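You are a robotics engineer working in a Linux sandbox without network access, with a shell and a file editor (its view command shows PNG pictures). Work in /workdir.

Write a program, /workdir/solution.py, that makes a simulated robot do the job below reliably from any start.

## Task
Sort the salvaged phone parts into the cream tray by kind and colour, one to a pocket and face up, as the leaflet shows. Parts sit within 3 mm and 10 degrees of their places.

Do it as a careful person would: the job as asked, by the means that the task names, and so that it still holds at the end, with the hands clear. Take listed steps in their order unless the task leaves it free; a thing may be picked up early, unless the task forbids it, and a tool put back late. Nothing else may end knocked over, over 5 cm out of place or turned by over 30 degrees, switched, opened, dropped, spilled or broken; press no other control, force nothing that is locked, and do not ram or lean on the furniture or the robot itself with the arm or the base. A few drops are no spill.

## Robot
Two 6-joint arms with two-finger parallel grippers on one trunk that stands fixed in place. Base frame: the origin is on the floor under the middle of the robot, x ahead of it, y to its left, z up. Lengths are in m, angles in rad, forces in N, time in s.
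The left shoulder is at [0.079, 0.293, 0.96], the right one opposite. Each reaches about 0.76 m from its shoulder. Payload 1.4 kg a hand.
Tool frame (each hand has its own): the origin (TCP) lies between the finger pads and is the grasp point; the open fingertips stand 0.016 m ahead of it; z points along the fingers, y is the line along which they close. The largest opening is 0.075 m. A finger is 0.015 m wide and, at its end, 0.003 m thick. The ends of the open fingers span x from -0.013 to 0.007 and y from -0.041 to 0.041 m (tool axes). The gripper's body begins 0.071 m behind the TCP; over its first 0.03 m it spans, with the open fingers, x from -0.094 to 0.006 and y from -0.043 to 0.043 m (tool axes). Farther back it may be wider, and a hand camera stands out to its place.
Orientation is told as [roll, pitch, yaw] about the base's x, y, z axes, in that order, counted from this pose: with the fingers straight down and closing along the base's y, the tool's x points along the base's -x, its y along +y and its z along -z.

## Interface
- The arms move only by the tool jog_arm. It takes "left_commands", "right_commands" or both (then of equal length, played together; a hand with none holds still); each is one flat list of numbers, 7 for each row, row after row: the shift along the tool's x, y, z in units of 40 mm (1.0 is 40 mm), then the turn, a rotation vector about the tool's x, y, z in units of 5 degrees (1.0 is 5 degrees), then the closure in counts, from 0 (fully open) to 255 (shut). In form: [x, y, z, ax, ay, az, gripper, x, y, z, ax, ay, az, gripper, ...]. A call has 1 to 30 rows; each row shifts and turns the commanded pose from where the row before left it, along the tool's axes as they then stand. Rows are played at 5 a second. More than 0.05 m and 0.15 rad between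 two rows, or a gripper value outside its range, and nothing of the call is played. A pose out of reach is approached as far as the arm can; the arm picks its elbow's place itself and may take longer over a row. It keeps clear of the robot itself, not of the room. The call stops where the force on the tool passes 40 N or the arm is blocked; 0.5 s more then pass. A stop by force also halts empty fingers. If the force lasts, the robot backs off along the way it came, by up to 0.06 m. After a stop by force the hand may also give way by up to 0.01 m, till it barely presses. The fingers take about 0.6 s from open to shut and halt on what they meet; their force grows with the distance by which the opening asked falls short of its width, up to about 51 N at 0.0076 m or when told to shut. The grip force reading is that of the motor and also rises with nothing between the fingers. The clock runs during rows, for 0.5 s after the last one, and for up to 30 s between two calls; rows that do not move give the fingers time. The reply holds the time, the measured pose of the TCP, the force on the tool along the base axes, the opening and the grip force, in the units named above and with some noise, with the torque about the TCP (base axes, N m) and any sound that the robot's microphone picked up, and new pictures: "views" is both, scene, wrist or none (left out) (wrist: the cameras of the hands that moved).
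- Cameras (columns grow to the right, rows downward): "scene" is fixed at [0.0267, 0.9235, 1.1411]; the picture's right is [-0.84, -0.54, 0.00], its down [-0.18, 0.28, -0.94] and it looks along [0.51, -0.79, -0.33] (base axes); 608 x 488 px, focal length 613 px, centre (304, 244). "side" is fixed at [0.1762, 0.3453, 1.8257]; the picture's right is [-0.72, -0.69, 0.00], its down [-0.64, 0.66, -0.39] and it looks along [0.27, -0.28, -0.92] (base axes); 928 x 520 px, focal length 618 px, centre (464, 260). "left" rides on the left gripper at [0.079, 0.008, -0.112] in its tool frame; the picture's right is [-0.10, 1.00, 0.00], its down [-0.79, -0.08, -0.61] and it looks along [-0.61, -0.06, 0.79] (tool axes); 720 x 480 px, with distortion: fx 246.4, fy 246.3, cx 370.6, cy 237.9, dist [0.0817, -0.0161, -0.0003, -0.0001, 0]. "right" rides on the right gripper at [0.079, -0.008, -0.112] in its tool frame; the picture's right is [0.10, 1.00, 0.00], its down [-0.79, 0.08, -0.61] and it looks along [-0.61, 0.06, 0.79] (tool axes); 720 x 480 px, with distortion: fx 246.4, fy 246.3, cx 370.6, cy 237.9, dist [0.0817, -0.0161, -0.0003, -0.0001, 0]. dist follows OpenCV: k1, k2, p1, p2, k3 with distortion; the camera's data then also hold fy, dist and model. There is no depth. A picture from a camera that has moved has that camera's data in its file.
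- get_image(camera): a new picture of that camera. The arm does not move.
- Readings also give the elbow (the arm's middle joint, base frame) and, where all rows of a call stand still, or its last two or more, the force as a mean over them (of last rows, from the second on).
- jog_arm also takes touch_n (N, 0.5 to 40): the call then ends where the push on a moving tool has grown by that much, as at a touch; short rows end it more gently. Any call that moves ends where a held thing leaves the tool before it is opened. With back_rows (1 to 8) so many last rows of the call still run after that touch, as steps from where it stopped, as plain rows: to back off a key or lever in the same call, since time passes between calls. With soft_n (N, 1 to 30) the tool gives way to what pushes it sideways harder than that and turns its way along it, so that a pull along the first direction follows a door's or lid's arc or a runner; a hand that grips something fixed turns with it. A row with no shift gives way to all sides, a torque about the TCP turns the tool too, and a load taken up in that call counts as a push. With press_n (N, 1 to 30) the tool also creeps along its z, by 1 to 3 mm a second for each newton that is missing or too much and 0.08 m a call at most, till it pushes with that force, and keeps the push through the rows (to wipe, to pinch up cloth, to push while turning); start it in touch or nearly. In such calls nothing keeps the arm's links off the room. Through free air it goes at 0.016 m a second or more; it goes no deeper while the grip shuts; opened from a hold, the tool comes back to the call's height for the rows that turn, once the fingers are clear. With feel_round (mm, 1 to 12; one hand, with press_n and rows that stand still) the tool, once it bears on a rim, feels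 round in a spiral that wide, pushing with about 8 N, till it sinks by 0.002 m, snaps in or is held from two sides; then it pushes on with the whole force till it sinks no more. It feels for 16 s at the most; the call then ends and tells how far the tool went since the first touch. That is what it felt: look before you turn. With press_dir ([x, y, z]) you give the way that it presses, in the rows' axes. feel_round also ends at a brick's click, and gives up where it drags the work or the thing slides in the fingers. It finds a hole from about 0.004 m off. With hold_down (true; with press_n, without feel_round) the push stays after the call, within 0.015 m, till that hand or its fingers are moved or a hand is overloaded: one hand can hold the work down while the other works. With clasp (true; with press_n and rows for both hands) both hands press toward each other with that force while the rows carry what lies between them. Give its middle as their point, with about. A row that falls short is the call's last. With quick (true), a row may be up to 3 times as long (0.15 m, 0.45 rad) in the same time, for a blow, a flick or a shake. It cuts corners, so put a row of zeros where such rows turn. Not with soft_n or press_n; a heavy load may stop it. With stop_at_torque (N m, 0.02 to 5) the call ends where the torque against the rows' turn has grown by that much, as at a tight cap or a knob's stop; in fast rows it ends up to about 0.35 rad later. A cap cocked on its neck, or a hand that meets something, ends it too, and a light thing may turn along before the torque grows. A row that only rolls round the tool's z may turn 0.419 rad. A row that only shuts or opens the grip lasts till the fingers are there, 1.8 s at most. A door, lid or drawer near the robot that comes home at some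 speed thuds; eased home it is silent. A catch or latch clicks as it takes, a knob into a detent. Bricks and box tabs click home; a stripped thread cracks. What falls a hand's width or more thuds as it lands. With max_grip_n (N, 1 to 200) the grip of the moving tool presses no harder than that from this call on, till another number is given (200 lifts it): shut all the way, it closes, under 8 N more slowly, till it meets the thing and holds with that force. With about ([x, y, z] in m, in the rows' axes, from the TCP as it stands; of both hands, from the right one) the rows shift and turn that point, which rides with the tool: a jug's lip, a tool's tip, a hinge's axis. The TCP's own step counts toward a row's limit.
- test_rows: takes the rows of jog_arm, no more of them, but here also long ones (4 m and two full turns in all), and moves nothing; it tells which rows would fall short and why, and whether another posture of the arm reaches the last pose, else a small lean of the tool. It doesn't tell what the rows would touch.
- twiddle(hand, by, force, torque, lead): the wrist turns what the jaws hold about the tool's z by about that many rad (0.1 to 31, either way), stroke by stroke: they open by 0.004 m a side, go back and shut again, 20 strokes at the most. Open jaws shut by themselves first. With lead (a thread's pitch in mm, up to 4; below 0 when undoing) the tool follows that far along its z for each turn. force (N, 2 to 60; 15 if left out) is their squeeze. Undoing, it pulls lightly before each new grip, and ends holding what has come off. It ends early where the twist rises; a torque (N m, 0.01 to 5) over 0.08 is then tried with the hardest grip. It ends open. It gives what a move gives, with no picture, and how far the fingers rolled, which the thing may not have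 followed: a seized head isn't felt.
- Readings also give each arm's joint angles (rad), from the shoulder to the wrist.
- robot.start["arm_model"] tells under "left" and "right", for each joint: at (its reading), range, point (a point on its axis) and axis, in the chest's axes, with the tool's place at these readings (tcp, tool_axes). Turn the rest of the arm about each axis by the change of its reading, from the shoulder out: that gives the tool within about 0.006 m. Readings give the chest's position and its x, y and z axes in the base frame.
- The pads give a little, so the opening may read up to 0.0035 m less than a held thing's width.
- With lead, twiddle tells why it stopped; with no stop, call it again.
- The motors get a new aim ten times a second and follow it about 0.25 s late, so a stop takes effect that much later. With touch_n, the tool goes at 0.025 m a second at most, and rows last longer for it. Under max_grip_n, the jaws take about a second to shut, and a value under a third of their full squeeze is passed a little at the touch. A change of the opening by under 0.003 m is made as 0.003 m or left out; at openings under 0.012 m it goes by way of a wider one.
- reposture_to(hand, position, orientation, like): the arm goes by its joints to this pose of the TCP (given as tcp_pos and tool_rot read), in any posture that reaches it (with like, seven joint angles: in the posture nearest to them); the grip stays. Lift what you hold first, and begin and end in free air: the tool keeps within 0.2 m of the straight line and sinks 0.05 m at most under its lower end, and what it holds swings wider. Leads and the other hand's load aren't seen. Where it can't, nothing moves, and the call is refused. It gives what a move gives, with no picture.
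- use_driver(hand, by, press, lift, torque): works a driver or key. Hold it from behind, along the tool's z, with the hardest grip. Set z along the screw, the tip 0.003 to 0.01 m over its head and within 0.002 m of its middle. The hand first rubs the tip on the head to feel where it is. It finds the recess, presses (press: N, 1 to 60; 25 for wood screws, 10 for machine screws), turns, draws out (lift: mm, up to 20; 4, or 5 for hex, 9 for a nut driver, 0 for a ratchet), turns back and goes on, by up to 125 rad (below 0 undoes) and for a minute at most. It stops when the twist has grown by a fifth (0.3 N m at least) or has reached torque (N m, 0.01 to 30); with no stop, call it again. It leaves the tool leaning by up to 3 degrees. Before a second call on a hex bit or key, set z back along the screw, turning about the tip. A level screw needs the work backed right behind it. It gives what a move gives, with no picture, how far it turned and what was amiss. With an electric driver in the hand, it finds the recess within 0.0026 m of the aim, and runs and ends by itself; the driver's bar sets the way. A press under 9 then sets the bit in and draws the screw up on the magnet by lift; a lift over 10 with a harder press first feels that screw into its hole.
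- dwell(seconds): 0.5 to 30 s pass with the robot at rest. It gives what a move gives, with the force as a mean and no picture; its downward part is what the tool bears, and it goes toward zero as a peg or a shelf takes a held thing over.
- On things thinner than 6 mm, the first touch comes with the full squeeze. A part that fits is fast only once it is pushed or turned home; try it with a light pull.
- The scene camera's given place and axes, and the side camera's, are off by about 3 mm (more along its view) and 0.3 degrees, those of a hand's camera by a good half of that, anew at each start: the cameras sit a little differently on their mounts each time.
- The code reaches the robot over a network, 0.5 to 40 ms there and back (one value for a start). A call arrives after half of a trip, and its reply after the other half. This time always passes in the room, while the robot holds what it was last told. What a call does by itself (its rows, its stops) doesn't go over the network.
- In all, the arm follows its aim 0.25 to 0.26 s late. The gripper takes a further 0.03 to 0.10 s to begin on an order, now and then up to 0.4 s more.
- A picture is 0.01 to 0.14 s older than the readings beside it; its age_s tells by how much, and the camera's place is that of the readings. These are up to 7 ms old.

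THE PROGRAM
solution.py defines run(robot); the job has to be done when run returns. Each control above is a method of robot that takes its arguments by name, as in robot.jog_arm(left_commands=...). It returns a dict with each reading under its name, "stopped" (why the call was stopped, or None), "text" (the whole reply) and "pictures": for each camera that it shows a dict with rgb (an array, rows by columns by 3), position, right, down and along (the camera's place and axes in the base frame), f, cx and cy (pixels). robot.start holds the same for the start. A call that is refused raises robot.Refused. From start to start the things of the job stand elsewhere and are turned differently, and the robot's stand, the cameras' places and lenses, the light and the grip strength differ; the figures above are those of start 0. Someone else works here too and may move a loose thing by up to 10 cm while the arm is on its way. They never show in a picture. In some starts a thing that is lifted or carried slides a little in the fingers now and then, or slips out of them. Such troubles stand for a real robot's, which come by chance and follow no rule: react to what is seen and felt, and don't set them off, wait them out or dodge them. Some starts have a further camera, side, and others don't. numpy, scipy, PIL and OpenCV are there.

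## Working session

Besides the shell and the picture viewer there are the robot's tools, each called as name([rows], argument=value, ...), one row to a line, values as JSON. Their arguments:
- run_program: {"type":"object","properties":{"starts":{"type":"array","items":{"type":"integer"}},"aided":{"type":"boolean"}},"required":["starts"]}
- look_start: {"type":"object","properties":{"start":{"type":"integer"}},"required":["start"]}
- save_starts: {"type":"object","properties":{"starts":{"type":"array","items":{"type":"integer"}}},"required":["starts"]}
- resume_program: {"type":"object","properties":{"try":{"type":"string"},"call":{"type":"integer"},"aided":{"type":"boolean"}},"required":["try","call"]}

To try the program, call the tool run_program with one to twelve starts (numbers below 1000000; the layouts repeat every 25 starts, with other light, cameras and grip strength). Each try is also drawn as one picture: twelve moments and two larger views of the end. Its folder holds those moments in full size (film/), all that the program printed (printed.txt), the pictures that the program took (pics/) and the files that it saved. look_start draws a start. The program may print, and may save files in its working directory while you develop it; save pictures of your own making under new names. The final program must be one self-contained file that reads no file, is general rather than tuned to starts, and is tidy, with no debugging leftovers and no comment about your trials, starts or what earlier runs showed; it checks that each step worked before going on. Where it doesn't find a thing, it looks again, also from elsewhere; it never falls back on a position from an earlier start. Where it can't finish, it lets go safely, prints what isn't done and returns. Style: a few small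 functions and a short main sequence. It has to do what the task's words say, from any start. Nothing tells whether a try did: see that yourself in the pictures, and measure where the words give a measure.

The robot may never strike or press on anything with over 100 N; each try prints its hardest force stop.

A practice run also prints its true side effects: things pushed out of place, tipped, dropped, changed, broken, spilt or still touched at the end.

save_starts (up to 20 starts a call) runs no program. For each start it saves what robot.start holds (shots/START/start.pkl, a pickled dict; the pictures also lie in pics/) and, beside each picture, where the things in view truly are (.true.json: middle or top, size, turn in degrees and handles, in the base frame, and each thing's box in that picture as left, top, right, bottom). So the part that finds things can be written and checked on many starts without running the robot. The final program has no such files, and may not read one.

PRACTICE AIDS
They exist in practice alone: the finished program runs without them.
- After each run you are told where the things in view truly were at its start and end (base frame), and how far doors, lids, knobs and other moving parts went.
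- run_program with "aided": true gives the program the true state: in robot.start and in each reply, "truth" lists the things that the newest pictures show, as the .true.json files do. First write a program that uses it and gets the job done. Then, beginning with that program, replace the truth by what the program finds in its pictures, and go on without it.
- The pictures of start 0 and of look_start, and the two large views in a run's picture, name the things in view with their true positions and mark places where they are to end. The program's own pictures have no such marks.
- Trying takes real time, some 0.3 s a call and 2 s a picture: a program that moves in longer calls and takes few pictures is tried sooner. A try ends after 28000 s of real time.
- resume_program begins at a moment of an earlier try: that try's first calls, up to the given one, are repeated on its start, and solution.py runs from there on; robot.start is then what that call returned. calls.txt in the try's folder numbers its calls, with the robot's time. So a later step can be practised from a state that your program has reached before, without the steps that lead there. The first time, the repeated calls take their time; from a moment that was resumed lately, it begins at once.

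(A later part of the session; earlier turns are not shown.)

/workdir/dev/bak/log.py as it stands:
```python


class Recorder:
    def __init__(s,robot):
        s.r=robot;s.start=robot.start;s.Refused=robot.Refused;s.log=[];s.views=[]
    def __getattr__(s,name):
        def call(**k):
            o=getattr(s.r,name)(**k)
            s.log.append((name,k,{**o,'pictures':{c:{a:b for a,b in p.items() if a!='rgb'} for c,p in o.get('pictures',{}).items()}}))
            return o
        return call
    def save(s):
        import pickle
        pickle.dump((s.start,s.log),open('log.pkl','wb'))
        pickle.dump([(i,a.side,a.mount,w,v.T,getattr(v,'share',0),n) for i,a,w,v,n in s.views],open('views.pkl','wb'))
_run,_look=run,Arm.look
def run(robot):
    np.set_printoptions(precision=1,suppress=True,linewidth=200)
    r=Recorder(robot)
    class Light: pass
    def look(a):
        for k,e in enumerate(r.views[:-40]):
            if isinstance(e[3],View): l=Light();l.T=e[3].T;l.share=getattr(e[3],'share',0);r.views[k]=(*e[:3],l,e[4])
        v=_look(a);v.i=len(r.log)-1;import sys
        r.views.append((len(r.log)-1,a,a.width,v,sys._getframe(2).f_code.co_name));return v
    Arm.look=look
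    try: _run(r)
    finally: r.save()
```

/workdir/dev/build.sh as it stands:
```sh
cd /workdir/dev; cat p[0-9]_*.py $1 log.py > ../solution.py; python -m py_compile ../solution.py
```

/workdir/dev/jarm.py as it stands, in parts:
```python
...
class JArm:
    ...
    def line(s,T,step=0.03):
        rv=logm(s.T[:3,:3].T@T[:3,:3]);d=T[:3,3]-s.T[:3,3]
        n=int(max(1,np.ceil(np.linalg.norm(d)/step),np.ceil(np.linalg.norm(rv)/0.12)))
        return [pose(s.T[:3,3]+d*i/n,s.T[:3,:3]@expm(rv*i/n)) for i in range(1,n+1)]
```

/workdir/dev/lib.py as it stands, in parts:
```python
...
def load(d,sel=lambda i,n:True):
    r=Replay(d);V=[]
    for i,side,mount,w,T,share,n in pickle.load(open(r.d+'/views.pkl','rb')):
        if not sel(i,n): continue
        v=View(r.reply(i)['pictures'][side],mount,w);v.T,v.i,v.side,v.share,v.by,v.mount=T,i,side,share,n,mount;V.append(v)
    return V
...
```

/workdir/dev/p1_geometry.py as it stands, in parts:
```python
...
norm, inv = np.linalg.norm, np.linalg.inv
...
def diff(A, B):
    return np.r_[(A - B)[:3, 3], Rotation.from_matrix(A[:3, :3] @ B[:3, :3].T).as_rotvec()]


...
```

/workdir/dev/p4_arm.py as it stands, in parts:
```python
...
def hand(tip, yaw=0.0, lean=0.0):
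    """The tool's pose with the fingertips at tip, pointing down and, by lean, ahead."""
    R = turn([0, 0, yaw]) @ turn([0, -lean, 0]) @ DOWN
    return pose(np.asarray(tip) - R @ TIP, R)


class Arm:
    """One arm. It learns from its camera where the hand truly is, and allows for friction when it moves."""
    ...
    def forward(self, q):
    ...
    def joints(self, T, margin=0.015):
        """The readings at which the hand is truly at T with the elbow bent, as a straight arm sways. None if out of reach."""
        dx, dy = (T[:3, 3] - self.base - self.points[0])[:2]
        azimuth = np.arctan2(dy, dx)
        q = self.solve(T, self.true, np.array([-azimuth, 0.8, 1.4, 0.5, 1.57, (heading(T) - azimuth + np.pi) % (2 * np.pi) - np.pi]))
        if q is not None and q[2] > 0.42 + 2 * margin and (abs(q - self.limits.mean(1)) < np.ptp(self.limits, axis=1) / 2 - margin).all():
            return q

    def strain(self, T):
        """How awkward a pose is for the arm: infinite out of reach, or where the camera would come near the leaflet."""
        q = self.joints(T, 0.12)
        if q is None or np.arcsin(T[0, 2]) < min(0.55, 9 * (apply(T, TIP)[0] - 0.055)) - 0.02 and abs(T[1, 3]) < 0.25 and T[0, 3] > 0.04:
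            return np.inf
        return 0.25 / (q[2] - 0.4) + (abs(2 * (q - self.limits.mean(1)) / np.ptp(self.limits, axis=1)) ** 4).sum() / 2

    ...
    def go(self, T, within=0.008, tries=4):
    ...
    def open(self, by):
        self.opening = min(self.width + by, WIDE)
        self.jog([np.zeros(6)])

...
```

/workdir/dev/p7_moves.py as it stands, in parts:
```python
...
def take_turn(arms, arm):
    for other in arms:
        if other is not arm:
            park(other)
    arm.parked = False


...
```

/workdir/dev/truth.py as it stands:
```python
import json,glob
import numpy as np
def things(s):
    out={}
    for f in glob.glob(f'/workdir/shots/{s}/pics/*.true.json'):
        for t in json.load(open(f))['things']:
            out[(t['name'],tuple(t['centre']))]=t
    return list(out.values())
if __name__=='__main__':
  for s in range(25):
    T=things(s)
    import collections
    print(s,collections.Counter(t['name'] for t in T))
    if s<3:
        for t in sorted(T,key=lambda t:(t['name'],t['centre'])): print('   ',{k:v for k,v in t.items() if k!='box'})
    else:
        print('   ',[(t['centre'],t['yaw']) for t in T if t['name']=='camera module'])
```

```bash
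cd /workdir/dev; python - <<'E'
import pickle,numpy as np
np.set_printoptions(precision=2,suppress=True,linewidth=200)
o=pickle.load(open('../runs/023_start43/reach.pkl','rb'))
for r in o:
    if r[-1].startswith('every'): print(r[:6],'ok') if r[1]<0.27 else None
    else: print(r[:6],r[6],r[-1][25:140])
E
```

```text
('left', 0.22, -0.15, 0, 32, np.float64(0.38)) [1.33 0.97 1.4  0.63 2.11 1.3 ] t: row 5, 6 (row 5: the arm would meet the robot's body; short by 0.057 m and 0.087 rad; no clear posture reaches t
('left', 0.22, -0.07, 0, 32, np.float64(0.26)) [1.29 0.73 1.88 0.36 2.11 1.24] t: row 4, 5, 6 (row 4: the arm would meet the robot's body; short by 0.015 m and 0.035 rad; no clear posture reache
('left', 0.22, 0, 0, 32, np.float64(0.23)) [1.23 0.56 2.22 0.16 2.09 1.17] t: row 4, 5, 6 (row 4: the arm would meet the robot's body; short by 0.025 m and 0.052 rad; no clear posture reache
('left', 0.22, 0.07, 0, 32, np.float64(0.25)) [ 1.13  0.41  2.52 -0.05  2.07  1.07] t: row 4, 5, 6 (row 4: the arm would meet the robot's body; short by 0.029 m and 0.087 rad; no clear posture reache
('left', 0.22, 0.15, 0, 32, np.float64(0.39)) [ 0.95  0.26  2.84 -0.3   2.02  0.87] t: row 4, 5, 6 (row 4: the arm would meet the robot's body; short by 0.03 m and 0.087 rad; no clear posture reaches
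('left', 0.22, 0.25, -90, 32, np.float64(0.55)) [-0.02  0.23  2.83  0.1   1.01 -1.6 ] t: row 6 (row 6: the arm would meet the robot's body; short by 0.005 m and 0.052 rad; no clear posture reaches the 
('left', 0.22, 0.25, 0, 0, np.float64(0.23)) [0.23 0.35 2.6  0.19 1.57 0.23] t: row 6 (row 6: the arm would meet the robot's body; short by 0.035 m and 0.017 rad; no clear posture reaches the 
('left', 0.22, 0.25, 0, 16, np.float64(0.41)) [ 0.3   0.16  2.88 -0.17  1.65  0.29] t: row 5, 6 (row 5: the arm would meet the robot's body; short by 0.035 m and 0.035 rad; no clear posture reaches t
('left', 0.22, 0.25, 45, 0, np.float64(0.29)) [0.07 0.31 2.68 0.15 1.57 0.86] t: row 6 (row 6: the arm would meet the robot's body; short by 0.023 m and 0.087 rad; no clear posture reaches the 
('left', 0.22, 0.25, 45, 16, np.float64(0.41)) [ 0.31  0.18  2.84 -0.    1.82  1.08] t: row 5, 6 (row 5: the arm would meet the robot's body; short by 0.027 m and 0.105 rad; no clear posture reaches t
('left', 0.22, 0.25, 90, 0, np.float64(0.53)) [-0.01  0.23  2.83  0.09  1.57  1.56] t: row 6 (row 6: the arm would meet the robot's body; short by 0.007 m and 0.052 rad; no clear posture reaches the 
('left', 0.22, 0.25, 90, 16, np.float64(0.68)) [0.31 0.22 2.77 0.24 1.84 1.89] t: row 6 (row 6: the arm would meet the robot's body; short by 0.008 m and 0.052 rad; no clear posture reaches the 
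('left', 0.22, 0.35, -90, 0, np.float64(0.53)) [ 0.    0.23  2.83  0.09  1.57 -1.56] t: row 6 (row 6: the arm would meet the robot's body; short by 0.007 m and 0.052 rad; no clear posture reaches the 
('left', 0.22, 0.35, -90, 16, np.float64(0.68)) [-0.31  0.22  2.77  0.24  1.31 -1.89] t: row 6 (row 6: the arm would meet the robot's body; short by 0.007 m and 0.052 rad; no clear posture reaches the 
('left', 0.22, 0.35, -45, 0, np.float64(0.29)) [-0.07  0.31  2.68  0.15  1.57 -0.86] t: row 6 (row 6: the arm would meet the robot's body; short by 0.013 m and 0.035 rad; no clear posture reaches the 
('left', 0.22, 0.35, -45, 16, np.float64(0.41)) [-0.31  0.18  2.84 -0.    1.32 -1.08] t: row 5, 6 (row 5: the arm would meet the robot's body; short by 0.008 m and 0.017 rad; no clear posture reaches t
('left', 0.22, 0.35, -45, 32, np.float64(0.54)) [-0.63  0.2   2.9  -0.05  1.02 -1.38] t: row 5, 6 (row 5: the arm would meet the robot's body; short by 0.028 m and 0.14 rad; no clear posture reaches th
('left', 0.22, 0.35, 0, 0, np.float64(0.23)) [-0.24  0.35  2.6   0.19  1.57 -0.23] t: row 6 (row 6: the arm would meet the robot's body; short by 0.037 m and 0.017 rad; no clear posture reaches the 
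('left', 0.22, 0.35, 0, 16, np.float64(0.41)) [-0.31  0.16  2.88 -0.17  1.49 -0.29] t: row 5, 6 (row 5: the arm would meet the robot's body; short by 0.032 m and 0.035 rad; no clear posture reaches t
('left', 0.22, 0.35, 45, 0, np.float64(0.24)) [-0.42  0.35  2.61  0.18  1.57  0.37] t: row 6 (row 6: the arm would meet the robot's body; short by 0.025 m and 0.087 rad; no clear posture reaches the 
('left', 0.22, 0.35, 45, 16, np.float64(0.4)) [-0.3   0.16  2.87 -0.14  1.7   0.47] t: row 5, 6 (row 5: the arm would meet the robot's body; short by 0.016 m and 0.052 rad; no clear posture reaches t
('left', 0.22, 0.35, 90, 0, np.float64(0.32)) [-0.57  0.29  2.71  0.14  1.57  1.01] t: row 6 (row 6: the arm would meet the robot's body; short by 0.008 m and 0.052 rad; no clear posture reaches the 
('left', 0.22, 0.35, 90, 16, np.float64(0.43)) [-0.3   0.18  2.82  0.05  1.84  1.26] t: row 6 (row 6: the arm would meet the robot's body; short by 0.008 m and 0.052 rad; no clear posture reaches the 
('left', 0.22, 0.35, 90, 32, np.float64(0.55)) [0.02 0.23 2.83 0.1  2.13 1.6 ] t: row 6 (row 6: the arm would meet the robot's body; short by 0.009 m and 0.052 rad; no clear posture reaches the 
('left', 0.22, 0.35, 135, 0, np.float64(0.66)) [-0.61  0.21  2.87  0.07  1.57  1.75] t: row 6 (row 6: the arm would meet the robot's body; short by 0.043 m and 0.419 rad; no clear posture reaches the 
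('left', 0.26, -0.15, 0, 32, np.float64(0.37)) [1.25 1.   1.34 0.61 2.1  1.2 ] t: row 5, 6 (row 5: the arm would meet the robot's body; short by 0.013 m and 0.017 rad; no clear posture reaches t
('left', 0.26, -0.07, 0, 32, np.float64(0.24)) [1.19 0.76 1.83 0.33 2.09 1.13] t: row 5, 6 (row 5: the arm would meet the robot's body; short by 0.023 m and 0.052 rad; no clear posture reaches t
('left', 0.26, 0, 0, 32, np.float64(0.2)) [1.11 0.59 2.17 0.12 2.07 1.05] t: row 5, 6 (row 5: the arm would meet the robot's body; short by 0.028 m and 0.07 rad; no clear posture reaches th
('left', 0.26, 0.07, 0, 32, np.float64(0.22)) [ 1.    0.45  2.46 -0.09  2.03  0.93] t: row 5, 6 (row 5: the arm would meet the robot's body; short by 0.024 m and 0.087 rad; no clear posture reaches t
('left', 0.26, 0.15, 0, 32, np.float64(0.32)) [ 0.79  0.31  2.75 -0.33  1.96  0.71] t: row 4, 5, 6 (row 4: the arm would meet the robot's body; short by 0.003 m and 0.017 rad; no clear posture reache
('left', 0.26, 0.25, -90, 32, np.float64(0.45)) ok
('left', 0.26, 0.25, 0, 0, np.float64(0.18)) ok
('left', 0.26, 0.25, 0, 16, np.float64(0.29)) [ 0.24  0.26  2.73 -0.11  1.64  0.24] t: row 6 (row 6: the arm would meet the robot's body; short by 0.031 m and 0.035 rad; no clear posture reaches the 
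('left', 0.26, 0.25, 45, 0, np.float64(0.22)) ok
('left', 0.26, 0.25, 45, 16, np.float64(0.3)) [0.25 0.27 2.68 0.04 1.81 1.02] t: row 6 (row 6: the arm would meet the robot's body; short by 0.009 m and 0.035 rad; no clear posture reaches the 
('left', 0.26, 0.25, 90, 0, np.float64(0.43)) ok
('left', 0.26, 0.25, 90, 16, np.float64(0.55)) ok
('left', 0.26, 0.35, -90, 0, np.float64(0.43)) ok
('left', 0.26, 0.35, -90, 16, np.float64(0.55)) ok
('left', 0.26, 0.35, -45, 0, np.float64(0.22)) ok
('left', 0.26, 0.35, -45, 16, np.float64(0.3)) ok
('left', 0.26, 0.35, -45, 32, np.float64(0.41)) ok
('left', 0.26, 0.35, 0, 0, np.float64(0.18)) ok
('left', 0.26, 0.35, 0, 16, np.float64(0.3)) [-0.25  0.26  2.73 -0.11  1.5  -0.24] t: row 6 (row 6: the arm would meet the robot's body; short by 0.035 m and 0.035 rad; no clear posture reaches the 
('left', 0.26, 0.35, 45, 0, np.float64(0.19)) ok
('left', 0.26, 0.35, 45, 16, np.float64(0.29)) [-0.25  0.26  2.72 -0.08  1.71  0.53] t: row 6 (row 6: the arm would meet the robot's body; short by 0.009 m and 0.035 rad; no clear posture reaches the 
('left', 0.26, 0.35, 90, 0, np.float64(0.26)) ok
('left', 0.26, 0.35, 90, 16, np.float64(0.35)) ok
('left', 0.26, 0.35, 90, 32, np.float64(0.45)) ok
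('left', 0.26, 0.35, 135, 0, np.float64(0.64)) [-0.49  0.28  2.73  0.13  1.57  1.87] t: row 6 (row 6: the arm would meet the robot's body; short by 0.017 m and 0.175 rad; no clear posture reaches the 
('left', 0.3, -0.15, 0, 32, np.float64(0.38)) [1.17 1.04 1.26 0.61 2.08 1.12] t: row 6 (row 6: the arm would meet the robot's body; short by 0.023 m and 0.035 rad; no clear posture reaches the 
('left', 0.3, -0.07, 0, 32, np.float64(0.23)) [1.1  0.79 1.76 0.32 2.06 1.03] t: row 6 (row 6: the arm would meet the robot's body; short by 0.02 m and 0.035 rad; no clear posture reaches the l
('left', 0.3, 0, 0, 32, np.float64(0.19)) [1.01 0.63 2.09 0.1  2.04 0.94] t: row 6 (row 6: the arm would meet the robot's body; short by 0.018 m and 0.052 rad; no clear posture reaches the 
('left', 0.3, 0.07, 0, 32, np.float64(0.19)) [ 0.89  0.5   2.37 -0.1   1.99  0.81] t: row 6 (row 6: the arm would meet the robot's body; short by 0.014 m and 0.052 rad; no clear posture reaches the 
('left', 0.3, 0.15, 0, 32, np.float64(0.26)) [ 0.67  0.37  2.64 -0.33  1.91  0.6 ] t: row 6 (row 6: the arm would meet the robot's body; short by 0.013 m and 0.052 rad; no clear posture reaches the 
('left', 0.3, 0.25, 0, 32, np.float64(0.39)) [ 0.26  0.3   2.85 -0.55  1.71  0.22] t: row 6 (row 6: the arm would meet the robot's body; short by 0.016 m and 0.052 rad; no clear posture reaches the 
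('left', 0.3, 0.35, 0, 32, np.float64(0.39)) [-0.27  0.3   2.85 -0.55  1.43 -0.22] t: row 6 (row 6: the arm would meet the robot's body; short by 0.016 m and 0.035 rad; no clear posture reaches the 
('right', 0.26, -0.15, 0, 32, np.float64(0.37)) [1.26 1.   1.34 0.61 2.1  1.2 ] rt: row 5, 6 (row 5: the arm would meet the robot's body; short by 0.018 m and 0.035 rad; no clear posture reaches 
('right', 0.26, -0.07, 0, 32, np.float64(0.24)) [1.2  0.76 1.83 0.33 2.09 1.13] rt: row 5, 6 (row 5: the arm would meet the robot's body; short by 0.027 m and 0.052 rad; no clear posture reaches 
('right', 0.26, 0, 0, 32, np.float64(0.2)) [1.12 0.59 2.17 0.12 2.07 1.05] rt: row 5, 6 (row 5: the arm would meet the robot's body; short by 0.029 m and 0.07 rad; no clear posture reaches t
('right', 0.26, 0.07, 0, 32, np.float64(0.22)) [ 1.01  0.45  2.46 -0.09  2.03  0.92] rt: row 5, 6 (row 5: the arm would meet the robot's body; short by 0.025 m and 0.087 rad; no clear posture reaches 
('right', 0.26, 0.15, 0, 32, np.float64(0.32)) [ 0.8   0.31  2.75 -0.34  1.96  0.71] rt: row 5, 6 (row 5: the arm would meet the robot's body; short by 0.024 m and 0.07 rad; no clear posture reaches t
('right', 0.26, 0.25, -90, 32, np.float64(0.45)) ok
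('right', 0.26, 0.25, 0, 0, np.float64(0.18)) ok
('right', 0.26, 0.25, 0, 16, np.float64(0.29)) [ 0.25  0.26  2.72 -0.11  1.64  0.24] rt: row 6 (row 6: the arm would meet the robot's body; short by 0.032 m and 0.035 rad; no clear posture reaches the
('right', 0.26, 0.25, 45, 0, np.float64(0.22)) ok
('right', 0.26, 0.25, 45, 16, np.float64(0.3)) [0.25 0.27 2.68 0.04 1.81 1.02] rt: row 6 (row 6: the arm would meet the robot's body; short by 0.012 m and 0.052 rad; no clear posture reaches the
('right', 0.26, 0.25, 90, 0, np.float64(0.43)) ok
('right', 0.26, 0.25, 90, 16, np.float64(0.55)) ok
('right', 0.26, 0.35, -90, 16, np.float64(0.55)) ok
('right', 0.26, 0.35, -45, 0, np.float64(0.22)) ok
('right', 0.26, 0.35, -45, 16, np.float64(0.3)) ok
('right', 0.26, 0.35, -45, 32, np.float64(0.41)) ok
('right', 0.26, 0.35, 0, 0, np.float64(0.18)) ok
('right', 0.26, 0.35, 0, 16, np.float64(0.29)) [-0.24  0.26  2.72 -0.11  1.5  -0.24] rt: row 6 (row 6: the arm would meet the robot's body; short by 0.034 m and 0.035 rad; no clear posture reaches the
('right', 0.26, 0.35, 45, 0, np.float64(0.19)) ok
('right', 0.26, 0.35, 45, 16, np.float64(0.29)) [-0.24  0.26  2.71 -0.08  1.71  0.53] rt: row 6 (row 6: the arm would meet the robot's body; short by 0.01 m and 0.035 rad; no clear posture reaches the 
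('right', 0.26, 0.35, 90, 0, np.float64(0.26)) ok
('right', 0.26, 0.35, 90, 16, np.float64(0.34)) ok
('right', 0.26, 0.35, 90, 32, np.float64(0.45)) ok
```

```bash
cd /workdir/dev; cat > x_reach.py <<'E'

def run(robot):
    arms=[Arm(robot,s) for s in ('left','right')]
    out=[]
    for arm in arms[:1]:
        take_turn(arms,arm)
        arm.errors[13]=-0.5
        arm.go(hand(arm.base+[0.38,0.15*arm.sign,0.80],0,0.1),0.01)
        dice=np.random.default_rng(1)
        while len(out)<420:
            x,y,z,yaw,lean=dice.uniform([0.2,-0.25,0.72,-2.6,0],[0.38,0.55,0.79,2.6,0.7])
            H=hand(arm.base+[x,y*arm.sign,z],yaw*arm.sign,lean)
            s=arm.strain(H)
            if s+lean**2/2>2.0: continue
            q=arm.joints(H);B=arm.forward(q)[0]
            path=[arm.forward(p)[0] for p in np.linspace(arm.aim,q,7)]
            steps=[diff(inv(a)@b,np.eye(4))/([0.04]*3+[np.radians(5)]*3) for a,b in zip(path,path[1:])]
            try: r=robot.test_rows(**{arm.side+'_commands':[float(v) for st in steps for v in (*st,0)]});t=r['text']
            except robot.Refused as e: t='REFUSED '+str(e)
            out.append((arm.side,x,y,z,round(np.degrees(yaw)),round(np.degrees(lean)),round(s,2),q,B,t))
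    pickle.dump(out,open('reach.pkl','wb'))
    print(len(out));print(out[0][-1]);print(out[-1][-1])
E
sh build.sh x_reach.py
```

```text
(no output)
```

run_program(starts=[43])

```text
start 43: the program ran to its end; ended at 18 s after 422 calls; force stops 0; side effects: none; picture: runs/024_start43/film.png
truly, at the start (base frame, m): charge port board middle [0.571, -0.329, 0.732], turned 72.0 degrees; charge port board middle [0.636, -0.336, 0.732], turned -112.0 degrees; charge port board middle [0.469, 0.411, 0.732], turned 101.0 degrees; charge port board middle [0.532, 0.411, 0.732], turned 101.0 degrees; charge port board middle [0.474, 0.319, 0.732], turned -84.0 degrees; charge port board middle [0.346, 0.41, 0.732], turned -96.0 degrees; dual sim holder middle [0.519, -0.23, 0.731], turned -98.0 degrees; dual sim holder middle [0.586, -0.238, 0.731], turned 85.0 degrees; dual sim holder middle [0.51, -0.324, 0.731], turned 81.0 degrees; dual sim holder middle [0.288, 0.41, 0.731], turned -111.0 degrees; dual sim holder middle [0.648, -0.244, 0.731], turned -107.0 degrees; dual sim holder middle [0.53, 0.319, 0.731], turned 75.0 degrees; camera bezel middle [0.401, -0.219, 0.731], turned -114.0 degrees; camera module middle [0.302, 0.492, 0.724], turned 69.0 degrees; camera bezel middle [0.387, -0.31, 0.731], turned -84.0 degrees; camera module middle [0.579, -0.244, 0.736], turned 61.0 degrees
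truly, at the end (base frame, m): charge port board middle [0.571, -0.329, 0.732], turned 72.0 degrees; charge port board middle [0.636, -0.336, 0.732], turned -112.0 degrees; charge port board middle [0.469, 0.411, 0.732], turned 101.0 degrees; charge port board middle [0.532, 0.411, 0.732], turned 101.0 degrees; charge port board middle [0.474, 0.319, 0.732], turned -84.0 degrees; charge port board middle [0.346, 0.41, 0.732], turned -96.0 degrees; dual sim holder middle [0.519, -0.23, 0.731], turned -98.0 degrees; dual sim holder middle [0.586, -0.238, 0.731], turned 85.0 degrees; dual sim holder middle [0.51, -0.324, 0.731], turned 81.0 degrees; dual sim holder middle [0.288, 0.41, 0.731], turned -111.0 degrees; dual sim holder middle [0.648, -0.244, 0.731], turned -107.0 degrees; dual sim holder middle [0.53, 0.319, 0.731], turned 75.0 degrees; camera bezel middle [0.401, -0.219, 0.731], turned -114.0 degrees; camera module middle [0.302, 0.492, 0.724], turned 69.0 degrees; camera bezel middle [0.387, -0.31, 0.731], turned -84.0 degrees; camera module middle [0.579, -0.244, 0.736], turned 61.0 degrees
420
every row is in reach
every row is in reach
```

```bash
cd /workdir/dev; cat > l2.py <<'E'
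import pickle,numpy as np,re,cv2
np.set_printoptions(precision=3,suppress=True,linewidth=200)
o=pickle.load(open('../runs/024_start43/reach.pkl','rb'))
bad=np.array([not r[-1].startswith('every') for r in o]);print(bad.mean())
import collections;print(collections.Counter(re.findall(r'row \d: ([^;]*)',r[-1])[0] for r in o if not r[-1].startswith('every')))
B=np.array([r[-2] for r in o])
best=[]
for px in np.arange(-0.1,0.16,.01):
  for pz in np.arange(-.26,0,.01):
    p=B[:,:3,:3]@[px,0,pz]+B[:,:3,3]
    for th in np.arange(.02,.25,.005): best.append((((p[:,0]<th)!=bad).sum(),px,pz,th))
best.sort();print(np.array(best[:8]))
_,px,pz,th=best[0]
px,pz=0.079,-.112
p=B[:,:3,:3]@[px,0,pz]+B[:,:3,3]
im=np.full((900,700,3),255,np.uint8)
for q,b,r in zip(p,bad,o): cv2.circle(im,(int(q[0]*1400),int(500-q[1]*800)),4,(0,0,255) if b else (0,160,0),-1)
for x in (.1,.15,.2,.25): cv2.line(im,(int(x*1400),0),(int(x*1400),900),(200,200,200))
for y in (0,.3): cv2.line(im,(0,int(500-y*800)),(700,int(500-y*800)),(200,200,200))
cv2.imwrite('m1.png',im)
for q,b,r in zip(p,bad,o):
    if b and q[0]>.15: print(q,np.array(r[1:7]),r[7],r[-1][28:130])
E
rm -f m1.png; python l2.py
```

```text
0.20476190476190476
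Counter({"the arm would meet the robot's body": 86})
[[48.    -0.02  -0.19   0.215]
 [48.    -0.02  -0.19   0.22 ]
 [49.    -0.06  -0.24   0.225]
 [49.    -0.06  -0.23   0.23 ]
 [49.    -0.06  -0.22   0.23 ]
 [49.    -0.06  -0.22   0.235]
 [49.    -0.05  -0.22   0.225]
 [49.    -0.05  -0.21   0.23 ]]
[0.256 0.333 0.878] [  0.215   0.434   0.78  112.     19.      0.32 ] [-0.667 -0.004  2.615  0.437  1.888  1.28 ] row 6 (row 6: the arm would meet the robot's body; short by 0.008 m and 0.052 rad; no clear posture re
[ 0.175 -0.092  0.841] [  0.276  -0.165   0.764 -36.     29.      0.26 ] [1.178 0.86  1.433 0.409 1.832 0.501] row 6 (row 6: the arm would meet the robot's body; short by 0.017 m and 0.035 rad; no clear posture re
[ 0.153 -0.031  0.848] [ 0.223  0.051  0.749 49.    18.     0.53 ] [1.015 0.455 2.178 0.607 1.875 1.892] row 5, 6 (row 5: the arm would meet the robot's body; short by 0.01 m and 0.052 rad; no clear posture 
[0.251 0.247 0.83 ] [   0.214    0.141    0.735 -109.      20.       0.3  ] [ 0.734  0.234  2.637  0.128  1.245 -1.148] row 6 (row 6: the arm would meet the robot's body; short by 0.019 m and 0.209 rad; no clear posture re
[ 0.19  -0.008  0.84 ] [ 0.301  0.06   0.775 31.    35.     0.32 ] [0.96  0.468 2.068 0.564 2.172 1.497] row 6 (row 6: the arm would meet the robot's body; short by 0.004 m and 0.035 rad; no clear posture re
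[0.26  0.324 0.847] [   0.211    0.262    0.723 -129.       3.       0.67 ] [ 0.505  0.16   2.891  0.1    1.516 -1.736] row 5, 6 (row 5: the arm would meet the robot's body; short by 0.008 m and 0.087 rad; no clear posture
[0.152 0.058 0.865] [  0.239   0.008   0.758 -29.     14.      0.16 ] [1.01  0.502 2.06  0.364 1.688 0.487] row 6 (row 6: the arm would meet the robot's body; short by 0.021 m and 0.052 rad; no clear posture re
[0.267 0.313 0.838] [   0.225    0.195    0.76  -110.      29.       0.44 ] [ 0.344  0.087  2.67   0.384  1.07  -1.568] row 6 (row 6: the arm would meet the robot's body; short by 0.006 m and 0.087 rad; no clear posture re
[0.168 0.282 0.835] [  0.279   0.228   0.755 -26.     28.      0.35 ] [ 0.286  0.039  2.814 -0.188  1.497 -0.141] row 6 (row 6: the arm would meet the robot's body; short by 0.019 m and 0.07 rad; no clear posture rea
[ 0.158 -0.043  0.831] [ 0.229  0.028  0.726 45.    15.     0.45 ] [1.001 0.569 2.117 0.512 1.823 1.791] row 5, 6 (row 5: the arm would meet the robot's body; short by 0.016 m and 0.07 rad; no clear posture 
[0.151 0.335 0.835] [ 0.252  0.326  0.729 -5.    14.     0.3  ] [-0.133  0.201  2.742 -0.046  1.517 -0.211] row 5, 6 (row 5: the arm would meet the robot's body; short by 0.003 m and 0.0 rad; no clear posture r
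[0.173 0.279 0.827] [  0.298   0.233   0.765 -20.     36.      0.41 ] [ 0.246 -0.006  2.884 -0.355  1.512 -0.083] row 6 (row 6: the arm would meet the robot's body; short by 0.013 m and 0.07 rad; no clear posture rea
[0.268 0.288 0.889] [  0.241   0.367   0.769 108.      6.      0.35 ] [-0.523  0.053  2.634  0.435  1.671  1.371] row 6 (row 6: the arm would meet the robot's body; short by 0.007 m and 0.052 rad; no clear posture re
[0.178 0.368 0.858] [  0.283   0.301   0.78  -33.     29.      0.32 ] [-0.128 -0.099  2.761  0.084  1.261 -0.63 ] row 6 (row 6: the arm would meet the robot's body; short by 0.006 m and 0.035 rad; no clear posture re
[0.207 0.287 0.821] [ 0.208  0.407  0.737 90.    26.     0.43 ] [-0.464  0.081  2.858 -0.01   1.97   1.062] row 6 (row 6: the arm would meet the robot's body; short by 0.022 m and 0.105 rad; no clear posture re
[ 0.182 -0.071  0.867] [  0.208  -0.163   0.756 -74.     11.      0.43 ] [ 1.259  1.028  1.101  0.813  1.566 -0.023] row 6 (row 6: the arm would meet the robot's body; short by 0.024 m and 0.07 rad; no clear posture rea
[0.163 0.068 0.847] [  0.235   0.044   0.721 -18.      2.      0.17 ] [0.889 0.651 2.019 0.444 1.589 0.572] row 6 (row 6: the arm would meet the robot's body; short by 0.022 m and 0.035 rad; no clear posture re
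[0.285 0.027 0.841] [   0.244   -0.076    0.743 -112.      19.       0.21 ] [ 1.092  0.725  1.74   0.455  1.325 -0.824] row 6 (row 6: the arm would meet the robot's body; short by 0.003 m and 0.017 rad; no clear posture re
[0.161 0.132 0.889] [  0.211   0.047   0.78  -59.     13.      0.16 ] [1.027 0.309 2.24  0.366 1.572 0.005] row 6 (row 6: the arm would meet the robot's body; short by 0.012 m and 0.07 rad; no clear posture rea
[0.154 0.114 0.863] [ 0.236  0.198  0.776 46.    24.     0.38 ] [0.663 0.019 2.625 0.451 1.995 1.457] row 6 (row 6: the arm would meet the robot's body; short by 0.015 m and 0.087 rad; no clear posture re
[ 0.313 -0.089  0.837] [   0.246   -0.154    0.722 -135.       9.       0.53 ] [ 1.216  1.126  1.046  0.901  1.424 -1.134] row 6 (row 6: the arm would meet the robot's body; short by 0.029 m and 0.14 rad; no clear posture rea
[ 0.166 -0.031  0.86 ] [ 0.254 -0.039  0.744 -4.     8.     0.23 ] [0.995 0.734 1.718 0.604 1.682 0.917] row 6 (row 6: the arm would meet the robot's body; short by 0.013 m and 0.0 rad; no clear posture reac
[ 0.179 -0.058  0.838] [  0.309  -0.083   0.775 -10.     36.      0.21 ] [1.103 0.657 1.779 0.301 2.055 0.827] row 6 (row 6: the arm would meet the robot's body; short by 0.012 m and 0.017 rad; no clear posture re
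[ 0.16  -0.053  0.841] [ 0.258 -0.068  0.734 -8.    14.     0.23 ] [1.061 0.79  1.656 0.549 1.761 0.906] row 6 (row 6: the arm would meet the robot's body; short by 0.038 m and 0.035 rad; no clear posture re
[0.231 0.238 0.848] [   0.213    0.165    0.722 -104.       1.       0.23 ] [ 0.902  0.379  2.544  0.206  1.555 -0.907] row 6 (row 6: the arm would meet the robot's body; short by 0.02 m and 0.227 rad; no clear posture rea
[ 0.15  -0.093  0.839] [ 0.27  -0.053  0.766 19.    31.     0.35 ] [1.15  0.696 1.704 0.687 2.104 1.464] row 5, 6 (row 5: the arm would meet the robot's body; short by 0.011 m and 0.035 rad; no clear posture
[0.158 0.237 0.817] [  0.271   0.213   0.726 -12.     22.      0.31 ] [ 0.408  0.244  2.751 -0.234  1.647  0.188] row 5, 6 (row 5: the arm would meet the robot's body; short by 0.003 m and 0.0 rad; no clear posture r
[0.161 0.09  0.802] [ 0.29   0.113  0.737 10.    35.     0.23 ] [ 0.86   0.363  2.512 -0.071  2.083  0.95 ] row 5, 6 (row 5: the arm would meet the robot's body; short by 0.005 m and 0.035 rad; no clear posture
[0.194 0.407 0.796] [  0.213   0.277   0.73  -82.     34.      0.62 ] [-0.25   0.177  2.849  0.187  0.977 -1.698] row 6 (row 6: the arm would meet the robot's body; short by 0.016 m and 0.157 rad; no clear posture re
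[0.164 0.283 0.843] [ 0.262  0.288  0.735  3.    13.     0.27 ] [0.053 0.214 2.674 0.031 1.595 0.105] row 6 (row 6: the arm would meet the robot's body; short by 0.026 m and 0.017 rad; no clear posture re
[0.152 0.376 0.818] [  0.249   0.296   0.741 -39.     29.      0.46 ] [-0.157  0.027  2.927 -0.167  1.201 -0.774] row 5, 6 (row 5: the arm would meet the robot's body; short by 0.004 m and 0.017 rad; no clear posture
[0.23  0.065 0.839] [  0.216  -0.044   0.741 -97.     19.      0.17 ] [ 1.128  0.599  1.988  0.276  1.399 -0.537] row 6 (row 6: the arm would meet the robot's body; short by 0.015 m and 0.087 rad; no clear posture re
[0.191 0.334 0.808] [ 0.228  0.46   0.742 74.    34.     0.41 ] [-0.603  0.131  2.868 -0.335  1.931  0.598] row 6 (row 6: the arm would meet the robot's body; short by 0.007 m and 0.035 rad; no clear posture re
[ 0.21  -0.109  0.832] [  0.215  -0.239   0.762 -87.     32.      0.32 ] [ 1.262  0.977  1.248  0.37   1.435 -0.219] row 6 (row 6: the arm would meet the robot's body; short by 0.017 m and 0.052 rad; no clear posture re
[0.241 0.029 0.866] [   0.205   -0.071    0.764 -110.      17.       0.2  ] [ 1.189  0.628  1.811  0.479  1.378 -0.699] row 6 (row 6: the arm would meet the robot's body; short by 0.036 m and 0.209 rad; no clear posture re
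[0.18  0.368 0.814] [ 0.221  0.482  0.731 71.    26.     0.31 ] [-0.787  0.236  2.743 -0.259  1.765  0.406] row 6 (row 6: the arm would meet the robot's body; short by 0.019 m and 0.07 rad; no clear posture rea
[0.155 0.204 0.841] [  0.279   0.145   0.789 -25.     40.      0.37 ] [ 0.681 -0.084  2.838 -0.293  1.726  0.188] row 5, 6 (row 5: the arm would meet the robot's body; short by 0.008 m and 0.052 rad; no clear posture
[0.216 0.394 0.809] [  0.225   0.263   0.743 -86.     34.      0.56 ] [-0.141  0.126  2.79   0.277  0.979 -1.661] row 6 (row 6: the arm would meet the robot's body; short by 0.003 m and 0.035 rad; no clear posture re
[ 0.18  -0.066  0.843] [ 0.29  -0.012  0.764 26.    28.     0.34 ] [1.039 0.634 1.813 0.655 2.065 1.487] row 6 (row 6: the arm would meet the robot's body; short by 0.017 m and 0.07 rad; no clear posture rea
[0.178 0.399 0.85 ] [ 0.264  0.425  0.734 17.     9.     0.19 ] [-0.531  0.366  2.44   0.19   1.537 -0.229] row 6 (row 6: the arm would meet the robot's body; short by 0.012 m and 0.017 rad; no clear posture re
[0.159 0.21  0.863] [ 0.267  0.212  0.763  1.    18.     0.25 ] [0.412 0.085 2.639 0.129 1.704 0.42 ] row 6 (row 6: the arm would meet the robot's body; short by 0.012 m and 0.017 rad; no clear posture re
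[ 0.248 -0.077  0.839] [   0.224   -0.19     0.748 -102.      22.       0.35 ] [ 1.224  0.999  1.207  0.603  1.373 -0.517] row 6 (row 6: the arm would meet the robot's body; short by 0.015 m and 0.052 rad; no clear posture re
[0.162 0.077 0.846] [ 0.29   0.055  0.78  -9.    34.     0.18 ] [0.935 0.274 2.376 0.049 1.968 0.683] row 5, 6 (row 5: the arm would meet the robot's body; short by 0.004 m and 0.017 rad; no clear posture
[0.161 0.395 0.808] [  0.244   0.306   0.725 -47.     26.      0.44 ] [-0.202  0.157  2.889 -0.158  1.183 -0.967] row 6 (row 6: the arm would meet the robot's body; short by 0.026 m and 0.14 rad; no clear posture rea
[ 0.214 -0.106  0.877] [  0.224  -0.21    0.774 -84.     16.      0.86 ] [ 1.256  1.171  0.752  0.941  1.513 -0.199] row 6 (row 6: the arm would meet the robot's body; short by 0.005 m and 0.017 rad; no clear posture re
[ 0.159 -0.229  0.846] [ 0.245 -0.181  0.738 29.    13.     1.17 ] [1.187 1.232 0.764 1.173 1.805 1.691] row 6 (row 6: the arm would meet the robot's body; short by 0.039 m and 0.07 rad; no clear posture rea
[0.306 0.267 0.837] [   0.222    0.188    0.746 -137.      22.       0.6  ] [ 0.5    0.206  2.598  0.462  1.205 -1.905] row 6 (row 6: the arm would meet the robot's body; short by 0.025 m and 0.332 rad; no clear posture re
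[ 0.311 -0.05   0.862] [   0.25    -0.098    0.736 -142.       2.       0.38 ] [ 1.219  0.933  1.389  0.811  1.543 -1.257] row 6 (row 6: the arm would meet the robot's body; short by 0.035 m and 0.227 rad; no clear posture re
[0.184 0.353 0.805] [ 0.261  0.459  0.738 54.    33.     0.37 ] [-0.594  0.214  2.822 -0.449  1.764  0.3  ] row 6 (row 6: the arm would meet the robot's body; short by 0.016 m and 0.052 rad; no clear posture re
[ 0.252 -0.039  0.816] [   0.219   -0.153    0.727 -106.      24.       0.25 ] [ 1.197  0.89   1.517  0.398  1.327 -0.605] row 6 (row 6: the arm would meet the robot's body; short by 0.022 m and 0.105 rad; no clear posture re
[0.172 0.23  0.827] [ 0.301  0.235  0.758  2.    33.     0.35 ] [ 0.342  0.067  2.807 -0.265  1.776  0.332] row 6 (row 6: the arm would meet the robot's body; short by 0.017 m and 0.052 rad; no clear posture re
[0.186 0.371 0.805] [ 0.292  0.455  0.75  39.    38.     0.37 ] [-0.562  0.2    2.824 -0.547  1.643  0.092] row 6 (row 6: the arm would meet the robot's body; short by 0.012 m and 0.035 rad; no clear posture re
[0.169 0.309 0.838] [ 0.257  0.377  0.743 38.    20.     0.31 ] [-0.355  0.12   2.757 -0.069  1.675  0.29 ] row 6 (row 6: the arm would meet the robot's body; short by 0.03 m and 0.087 rad; no clear posture rea
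[0.271 0.32  0.907] [  0.214   0.373   0.783 137.      3.      0.55 ] [-0.692 -0.138  2.743  0.543  1.621  1.703] row 6 (row 6: the arm would meet the robot's body; short by 0.04 m and 0.384 rad; no clear posture rea
[ 0.244 -0.089  0.899] [   0.208   -0.154    0.771 -119.       0.       0.93 ] [ 1.322  1.172  0.777  1.189  1.568 -0.742] row 6 (row 6: the arm would meet the robot's body; short by 0.052 m and 0.244 rad; no clear posture re
[ 0.168 -0.127  0.83 ] [ 0.276 -0.084  0.742 22.    24.     0.41 ] [1.117 0.855 1.496 0.761 1.988 1.496] row 6 (row 6: the arm would meet the robot's body; short by 0.032 m and 0.07 rad; no clear posture rea
```

View /workdir/dev/m1.png

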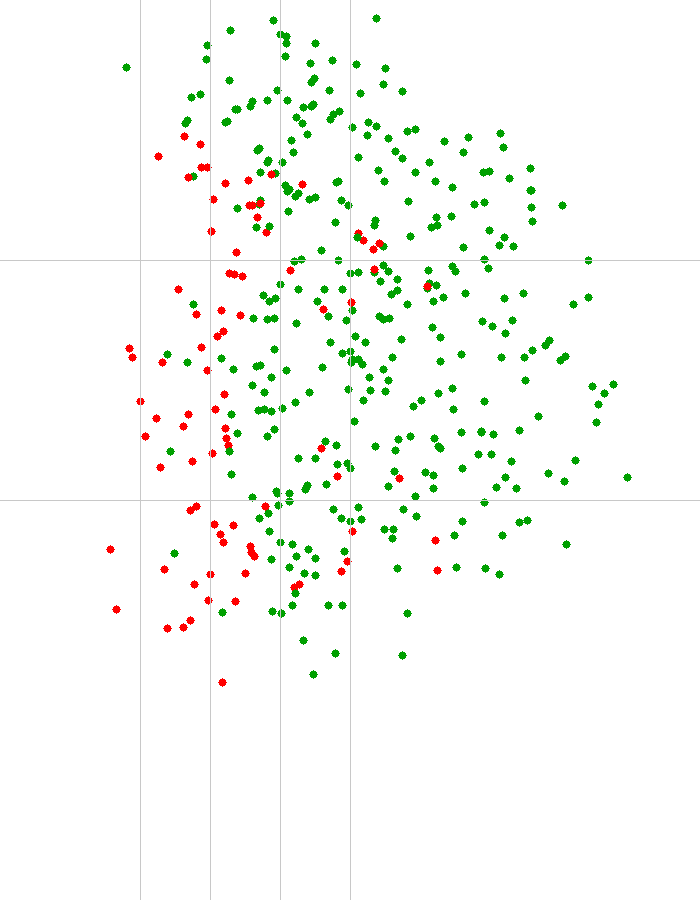

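```bash
cd /workdir/dev; cat k7.py; cat replay.py; python - <<'E'
import pickle,numpy as np
o=pickle.load(open('../runs/024_start43/reach.pkl','rb'))
bad=np.array([not r[-1].startswith('every') for r in o]);B=np.array([r[-2] for r in o])
c=B[:,:3,:3]@[0.079,0,-.112]+B[:,:3,3];t=B[:,:3,:3]@[0.007,0,.016]+B[:,:3,3]
for a in (.18,.19,.2,.21):
  for b in (.25,.26,.27):
    ok=(c[:,0]>a)&(t[:,0]>b);print(a,b,ok.sum(),(ok&bad).sum())
from truth import things
for s in range(25):
    T=things(s);print(s,sorted([t['centre'][:2] for t in T])[:2],max([t['centre'][:2] for t in T]),end=' | ')
E
```

```text
from lib import *
for s in map(int,sys.argv[1:]):
    V=load('015_start%d'%s);sc=Scene();sc.mats=pickle.load(open(f'det{s}.pkl','rb'))[0];sc.draw_ground();t=time.time()
    V=[v for v in V if v.T[2,3]<.25]
    for v in V: sc.notice(v)
    print(s,round(time.time()-t),len(sc.parts),'cover',sc.cover() and sc.cover().T[:3,3]*1e3)
    for k,n in((BOARD,6),(HOLDER,6),(BEZEL,4),(MODULE,4)):
        C=sorted([p for p in sc.parts if p.kind is k],key=lambda p:-p.trust)
        print('  ',k.name,len(C),' '.join(('| ' if j==n else '')+'%s(%d,%d,%.0f t%d)%d'%(p.colour[:3] if n==6 else '',*p.T[:3,3]*1e3,tilt(p.T),p.trust*100) for j,p in list(enumerate(C))[n-2-2*(k is MODULE):n+3]))
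import pickle,glob,cv2,numpy as np
class Replay:
    class Refused(Exception): pass
    def __init__(s,d):
        s.d=d=glob.glob(f'/workdir/runs/{d}')[-1] if not d.startswith('/') else d
        s.start,s.log=pickle.load(open(d+'/log.pkl','rb'));s.i=0;s.files={};n=0
        F=sorted(glob.glob(d+'/pics/*.png'),key=lambda f:int(f.split('/')[-1].split('_')[0]));F=[f for f in F if '/000_' not in f]
        for i,(name,k,o) in enumerate(s.log):
            for c in o['pictures']: s.files[i,c]=F[n] if n<len(F) else None;n+=1
    def reply(s,i):
        name,k,o=s.log[i];return {**o,'pictures':{c:{**p,'rgb':np.ascontiguousarray(cv2.imread(s.files[i,c])[...,::-1])} for c,p in o['pictures'].items()}}
    def __getattr__(s,name):
        def call(**k):
            if s.i>=len(s.log) or s.log[s.i][0]!=name: raise RuntimeError(f'replay diverged at {s.i}')
            s.i+=1;return s.reply(s.i-1)
        return call
def views(d,M):
    r=Replay(d);A={h:M.Arm(r,h) for h in('left','right')};V=[]
    for i,(name,k,o) in enumerate(r.log):
        if name=='get_image': r.i=i;V.append(A[k['camera']].look());V[-1].i=i
        elif name=='jog_arm':
            for h in A:
                if h+'_commands' in k: A[h].read(o)
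    return r,A,V
0.18 0.25 274 4
0.18 0.26 259 3
0.18 0.27 237 2
0.19 0.25 259 1
0.19 0.26 246 0
0.19 0.27 229 0
0.2 0.25 240 1
0.2 0.26 229 0
0.2 0.27 215 0
0.21 0.25 225 1
0.21 0.26 214 0
0.21 0.27 202 0
0 [[0.347, 0.237], [0.349, 0.106]] [0.664, 0.383] | 1 [[0.363, 0.338], [0.387, 0.188]] [0.657, -0.287] | 2 [[0.342, -0.254], [0.345, -0.346]] [0.595, 0.404] | 3 [[0.356, 0.113], [0.383, -0.153]] [0.659, 0.443] | 4 [[0.259, 0.433], [0.307, -0.301]] [0.715, -0.221] | 5 [[0.295, -0.002], [0.369, -0.273]] [0.629, 0.429] | 6 [[0.384, -0.231], [0.406, -0.141]] [0.66, 0.443] | 7 [[0.35, -0.176], [0.35, 0.476]] [0.642, 0.491] | 8 [[0.342, 0.303], [0.363, -0.317]] [0.66, 0.223] | 9 [[0.357, -0.203], [0.358, -0.339]] [0.609, -0.243] | 10 [[0.343, 0.089], [0.38, -0.352]] [0.673, -0.376] | 11 [[0.283, 0.218], [0.289, -0.113]] [0.608, 0.508] | 12 [[0.209, 0.06], [0.268, -0.27]] [0.547, 0.444] | 13 [[0.382, 0.4], [0.383, -0.28]] [0.649, -0.24] | 14 [[0.333, -0.321], [0.341, -0.229]] [0.635, 0.279] | 15 [[0.305, -0.281], [0.308, -0.189]] [0.622, 0.464] | 16 [[0.332, 0.426], [0.35, -0.32]] [0.603, -0.228] | 17 [[0.332, 0.332], [0.375, -0.424]] [0.637, -0.365] | 18 [[0.288, 0.41], [0.302, 0.492]] [0.648, -0.244] | 19 [[0.307, 0.48], [0.319, -0.165]] [0.598, 0.161] | 20 [[0.359, -0.334], [0.36, -0.242]] [0.631, 0.353] | 21 [[0.327, 0.419], [0.329, -0.297]] [0.59, -0.232] | 22 [[0.39, 0.367], [0.423, -0.348]] [0.676, -0.256] | 23 [[0.308, 0.452], [0.331, -0.266]] [0.613, -0.249] | 24 [[0.384, 0.368], [0.391, -0.391]] [0.641, -0.381] | 
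```

```bash
cd /workdir/dev; cat > l3.py <<'E'
import pickle,numpy as np,re,cv2,itertools
np.set_printoptions(precision=3,suppress=True,linewidth=200)
o=pickle.load(open('../runs/024_start43/reach.pkl','rb'))
bad=np.array([not r[-1].startswith('every') for r in o])
B=np.array([r[-2] for r in o])
def pt(p): return B[:,:3,:3]@np.array(p)+B[:,:3,3]
best=[]
for cx,cz,bx,bz,w in itertools.product((.06,.08,.1,.12,.14),(-.09,-.12,-.15,-.18),(-.06,-.08,-.1,-.12),(-.08,-.12,-.16),(0,.02,.04,.06)):
    P=np.array([pt([x,s*w,z]) for x,z in((cx,cz),(bx,bz)) for s in(1,-1)]);m=P[:,:,0].min(0)
    for th in np.arange(.08,.22,.005): best.append((((m<th)!=bad).sum(),cx,cz,bx,bz,w,th))
best.sort();print(np.array(best[:8]))
_,cx,cz,bx,bz,w,th=best[0]
P=np.array([pt([x,s*w,z]) for x,z in((cx,cz),(bx,bz)) for s in(1,-1)]);k=P[:,:,0].argmin(0);p=P[k,np.arange(len(k))]
im=np.full((900,700,3),255,np.uint8)
for q,b,r,kk in zip(p,bad,o,k): cv2.circle(im,(int(q[0]*2000),int(500-q[1]*800)),4,(0,0,255) if b else (0,160,0),-1 if kk<2 else 1)
for x in (.1,.15,.2,.25): cv2.line(im,(int(x*2000),0),(int(x*2000),900),(200,200,200))
for y in (0,.3): cv2.line(im,(0,int(500-y*800)),(700,int(500-y*800)),(200,200,200))
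cv2.imwrite('m1.png',im)
for q,b,r in zip(p,bad,o):
    if r[1]<.235 and -.1<r[2]<.2: print(b,q,np.array(r[1:7]))
from truth import things
print([t for t in things(12) if t['centre'][0]<.28])
E
rm -f m1.png; python l3.py
```

```text
[[48.    0.06 -0.15 -0.12 -0.12  0.02  0.17]
 [48.    0.06 -0.15 -0.12 -0.08  0.02  0.17]
 [48.    0.06 -0.15 -0.1  -0.08  0.02  0.17]
 [49.    0.06 -0.18 -0.12 -0.12  0.04  0.15]
 [49.    0.06 -0.18 -0.12 -0.08  0.04  0.15]
 [49.    0.06 -0.18 -0.1  -0.16  0.    0.17]
 [49.    0.06 -0.18 -0.1  -0.12  0.    0.17]
 [49.    0.06 -0.18 -0.1  -0.08  0.    0.17]]
False [0.114 0.163 0.913] [  0.227   0.136   0.783 -23.     24.      0.27 ]
True [ 0.142 -0.013  0.89 ] [ 0.223  0.051  0.749 49.    18.     0.53 ]
True [0.172 0.08  0.907] [   0.214    0.141    0.735 -109.      20.       0.3  ]
True [0.141 0.015 0.88 ] [ 0.221  0.038  0.727 30.    10.     0.29 ]
True [0.191 0.159 0.94 ] [   0.225    0.195    0.76  -110.      29.       0.44 ]
False [0.147 0.152 0.915] [ 0.223  0.17   0.758 -1.     8.     0.22 ]
True [ 0.15  -0.023  0.873] [ 0.229  0.028  0.726 45.    15.     0.45 ]
True [ 0.105 -0.146  0.849] [ 0.229 -0.09   0.74  33.    34.     0.75 ]
True [0.101 0.1   0.856] [ 0.22   0.106  0.728 13.    25.     0.28 ]
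True [0.174 0.044 0.885] [  0.235   0.044   0.721 -18.      2.      0.17 ]
False [0.114 0.079 0.921] [ 0.223  0.115  0.789 28.    23.     0.31 ]
True [0.149 0.113 0.93 ] [  0.211   0.047   0.78  -59.     13.      0.16 ]
False [0.16  0.084 0.934] [  0.229   0.039   0.779 -46.     10.      0.16 ]
True [0.165 0.049 0.86 ] [   0.213    0.165    0.722 -104.       1.       0.23 ]
True [ 0.071 -0.12   0.872] [ 0.202 -0.086  0.762 23.    33.     0.59 ]
True [0.122 0.061 0.896] [ 0.214  0.047  0.748  4.    14.     0.2  ]
True [0.117 0.078 0.895] [  0.206   0.002   0.765 -50.     24.      0.17 ]
True [ 0.188 -0.117  0.911] [  0.216  -0.044   0.741 -97.     19.      0.17 ]
True [ 0.067 -0.08   0.823] [  0.21   -0.092   0.725 -13.     38.      0.22 ]
True [ 0.16  -0.142  0.931] [   0.205   -0.071    0.764 -110.      17.       0.2  ]
False [0.17  0.058 0.916] [ 0.229  0.069  0.752 30.     1.     0.25 ]
False [0.182 0.207 0.901] [  0.232   0.141   0.746 -67.     10.      0.19 ]
True [ 0.135 -0.084  0.896] [ 0.222 -0.05   0.749 33.    14.     0.45 ]
True [0.107 0.081 0.909] [  0.203   0.046   0.767 -31.     18.      0.17 ]
True [0.117 0.096 0.845] [  0.217   0.01    0.729 -49.     31.      0.2  ]
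False [ 0.192 -0.021  0.908] [  0.231  -0.089   0.752 -74.      8.      0.26 ]
True [0.16  0.157 0.919] [   0.222    0.188    0.746 -137.      22.       0.6  ]
True [0.088 0.171 0.892] [ 0.216  0.17   0.773 -9.    29.     0.4  ]
False [ 0.129 -0.042  0.942] [ 0.202 -0.031  0.783 24.     7.     0.34 ]
False [0.184 0.162 0.876] [  0.232   0.033   0.768 -77.     34.      0.21 ]
False [0.198 0.017 0.954] [   0.228    0.041    0.771 -111.      33.       0.21 ]
True [ 0.125 -0.107  0.882] [ 0.215 -0.097  0.733 -6.    13.     0.27 ]
True [0.129 0.007 0.903] [ 0.223  0.051  0.762 36.    18.     0.38 ]
[{'name': 'camera bezel', 'centre': [0.275, -0.178, 0.731], 'size': [0.032, 0.032, 0.003], 'yaw': -109.0, 'tilt': 0, 'foot_top_z': [0.73, 0.733], 'box': [110, 75, 146, 109]}, {'name': 'camera module', 'centre': [0.209, 0.06, 0.724], 'size': [0.014, 0.014, 0.008], 'yaw': -116.0, 'tilt': 0, 'foot_top_z': [0.72, 0.728], 'box': [300, 7, 318, 30]}, {'name': 'camera bezel', 'centre': [0.268, -0.27, 0.731], 'size': [0.032, 0.032, 0.003], 'yaw': -79.0, 'tilt': 0, 'foot_top_z': [0.73, 0.733], 'box': [26, 69, 70, 104]}]
```

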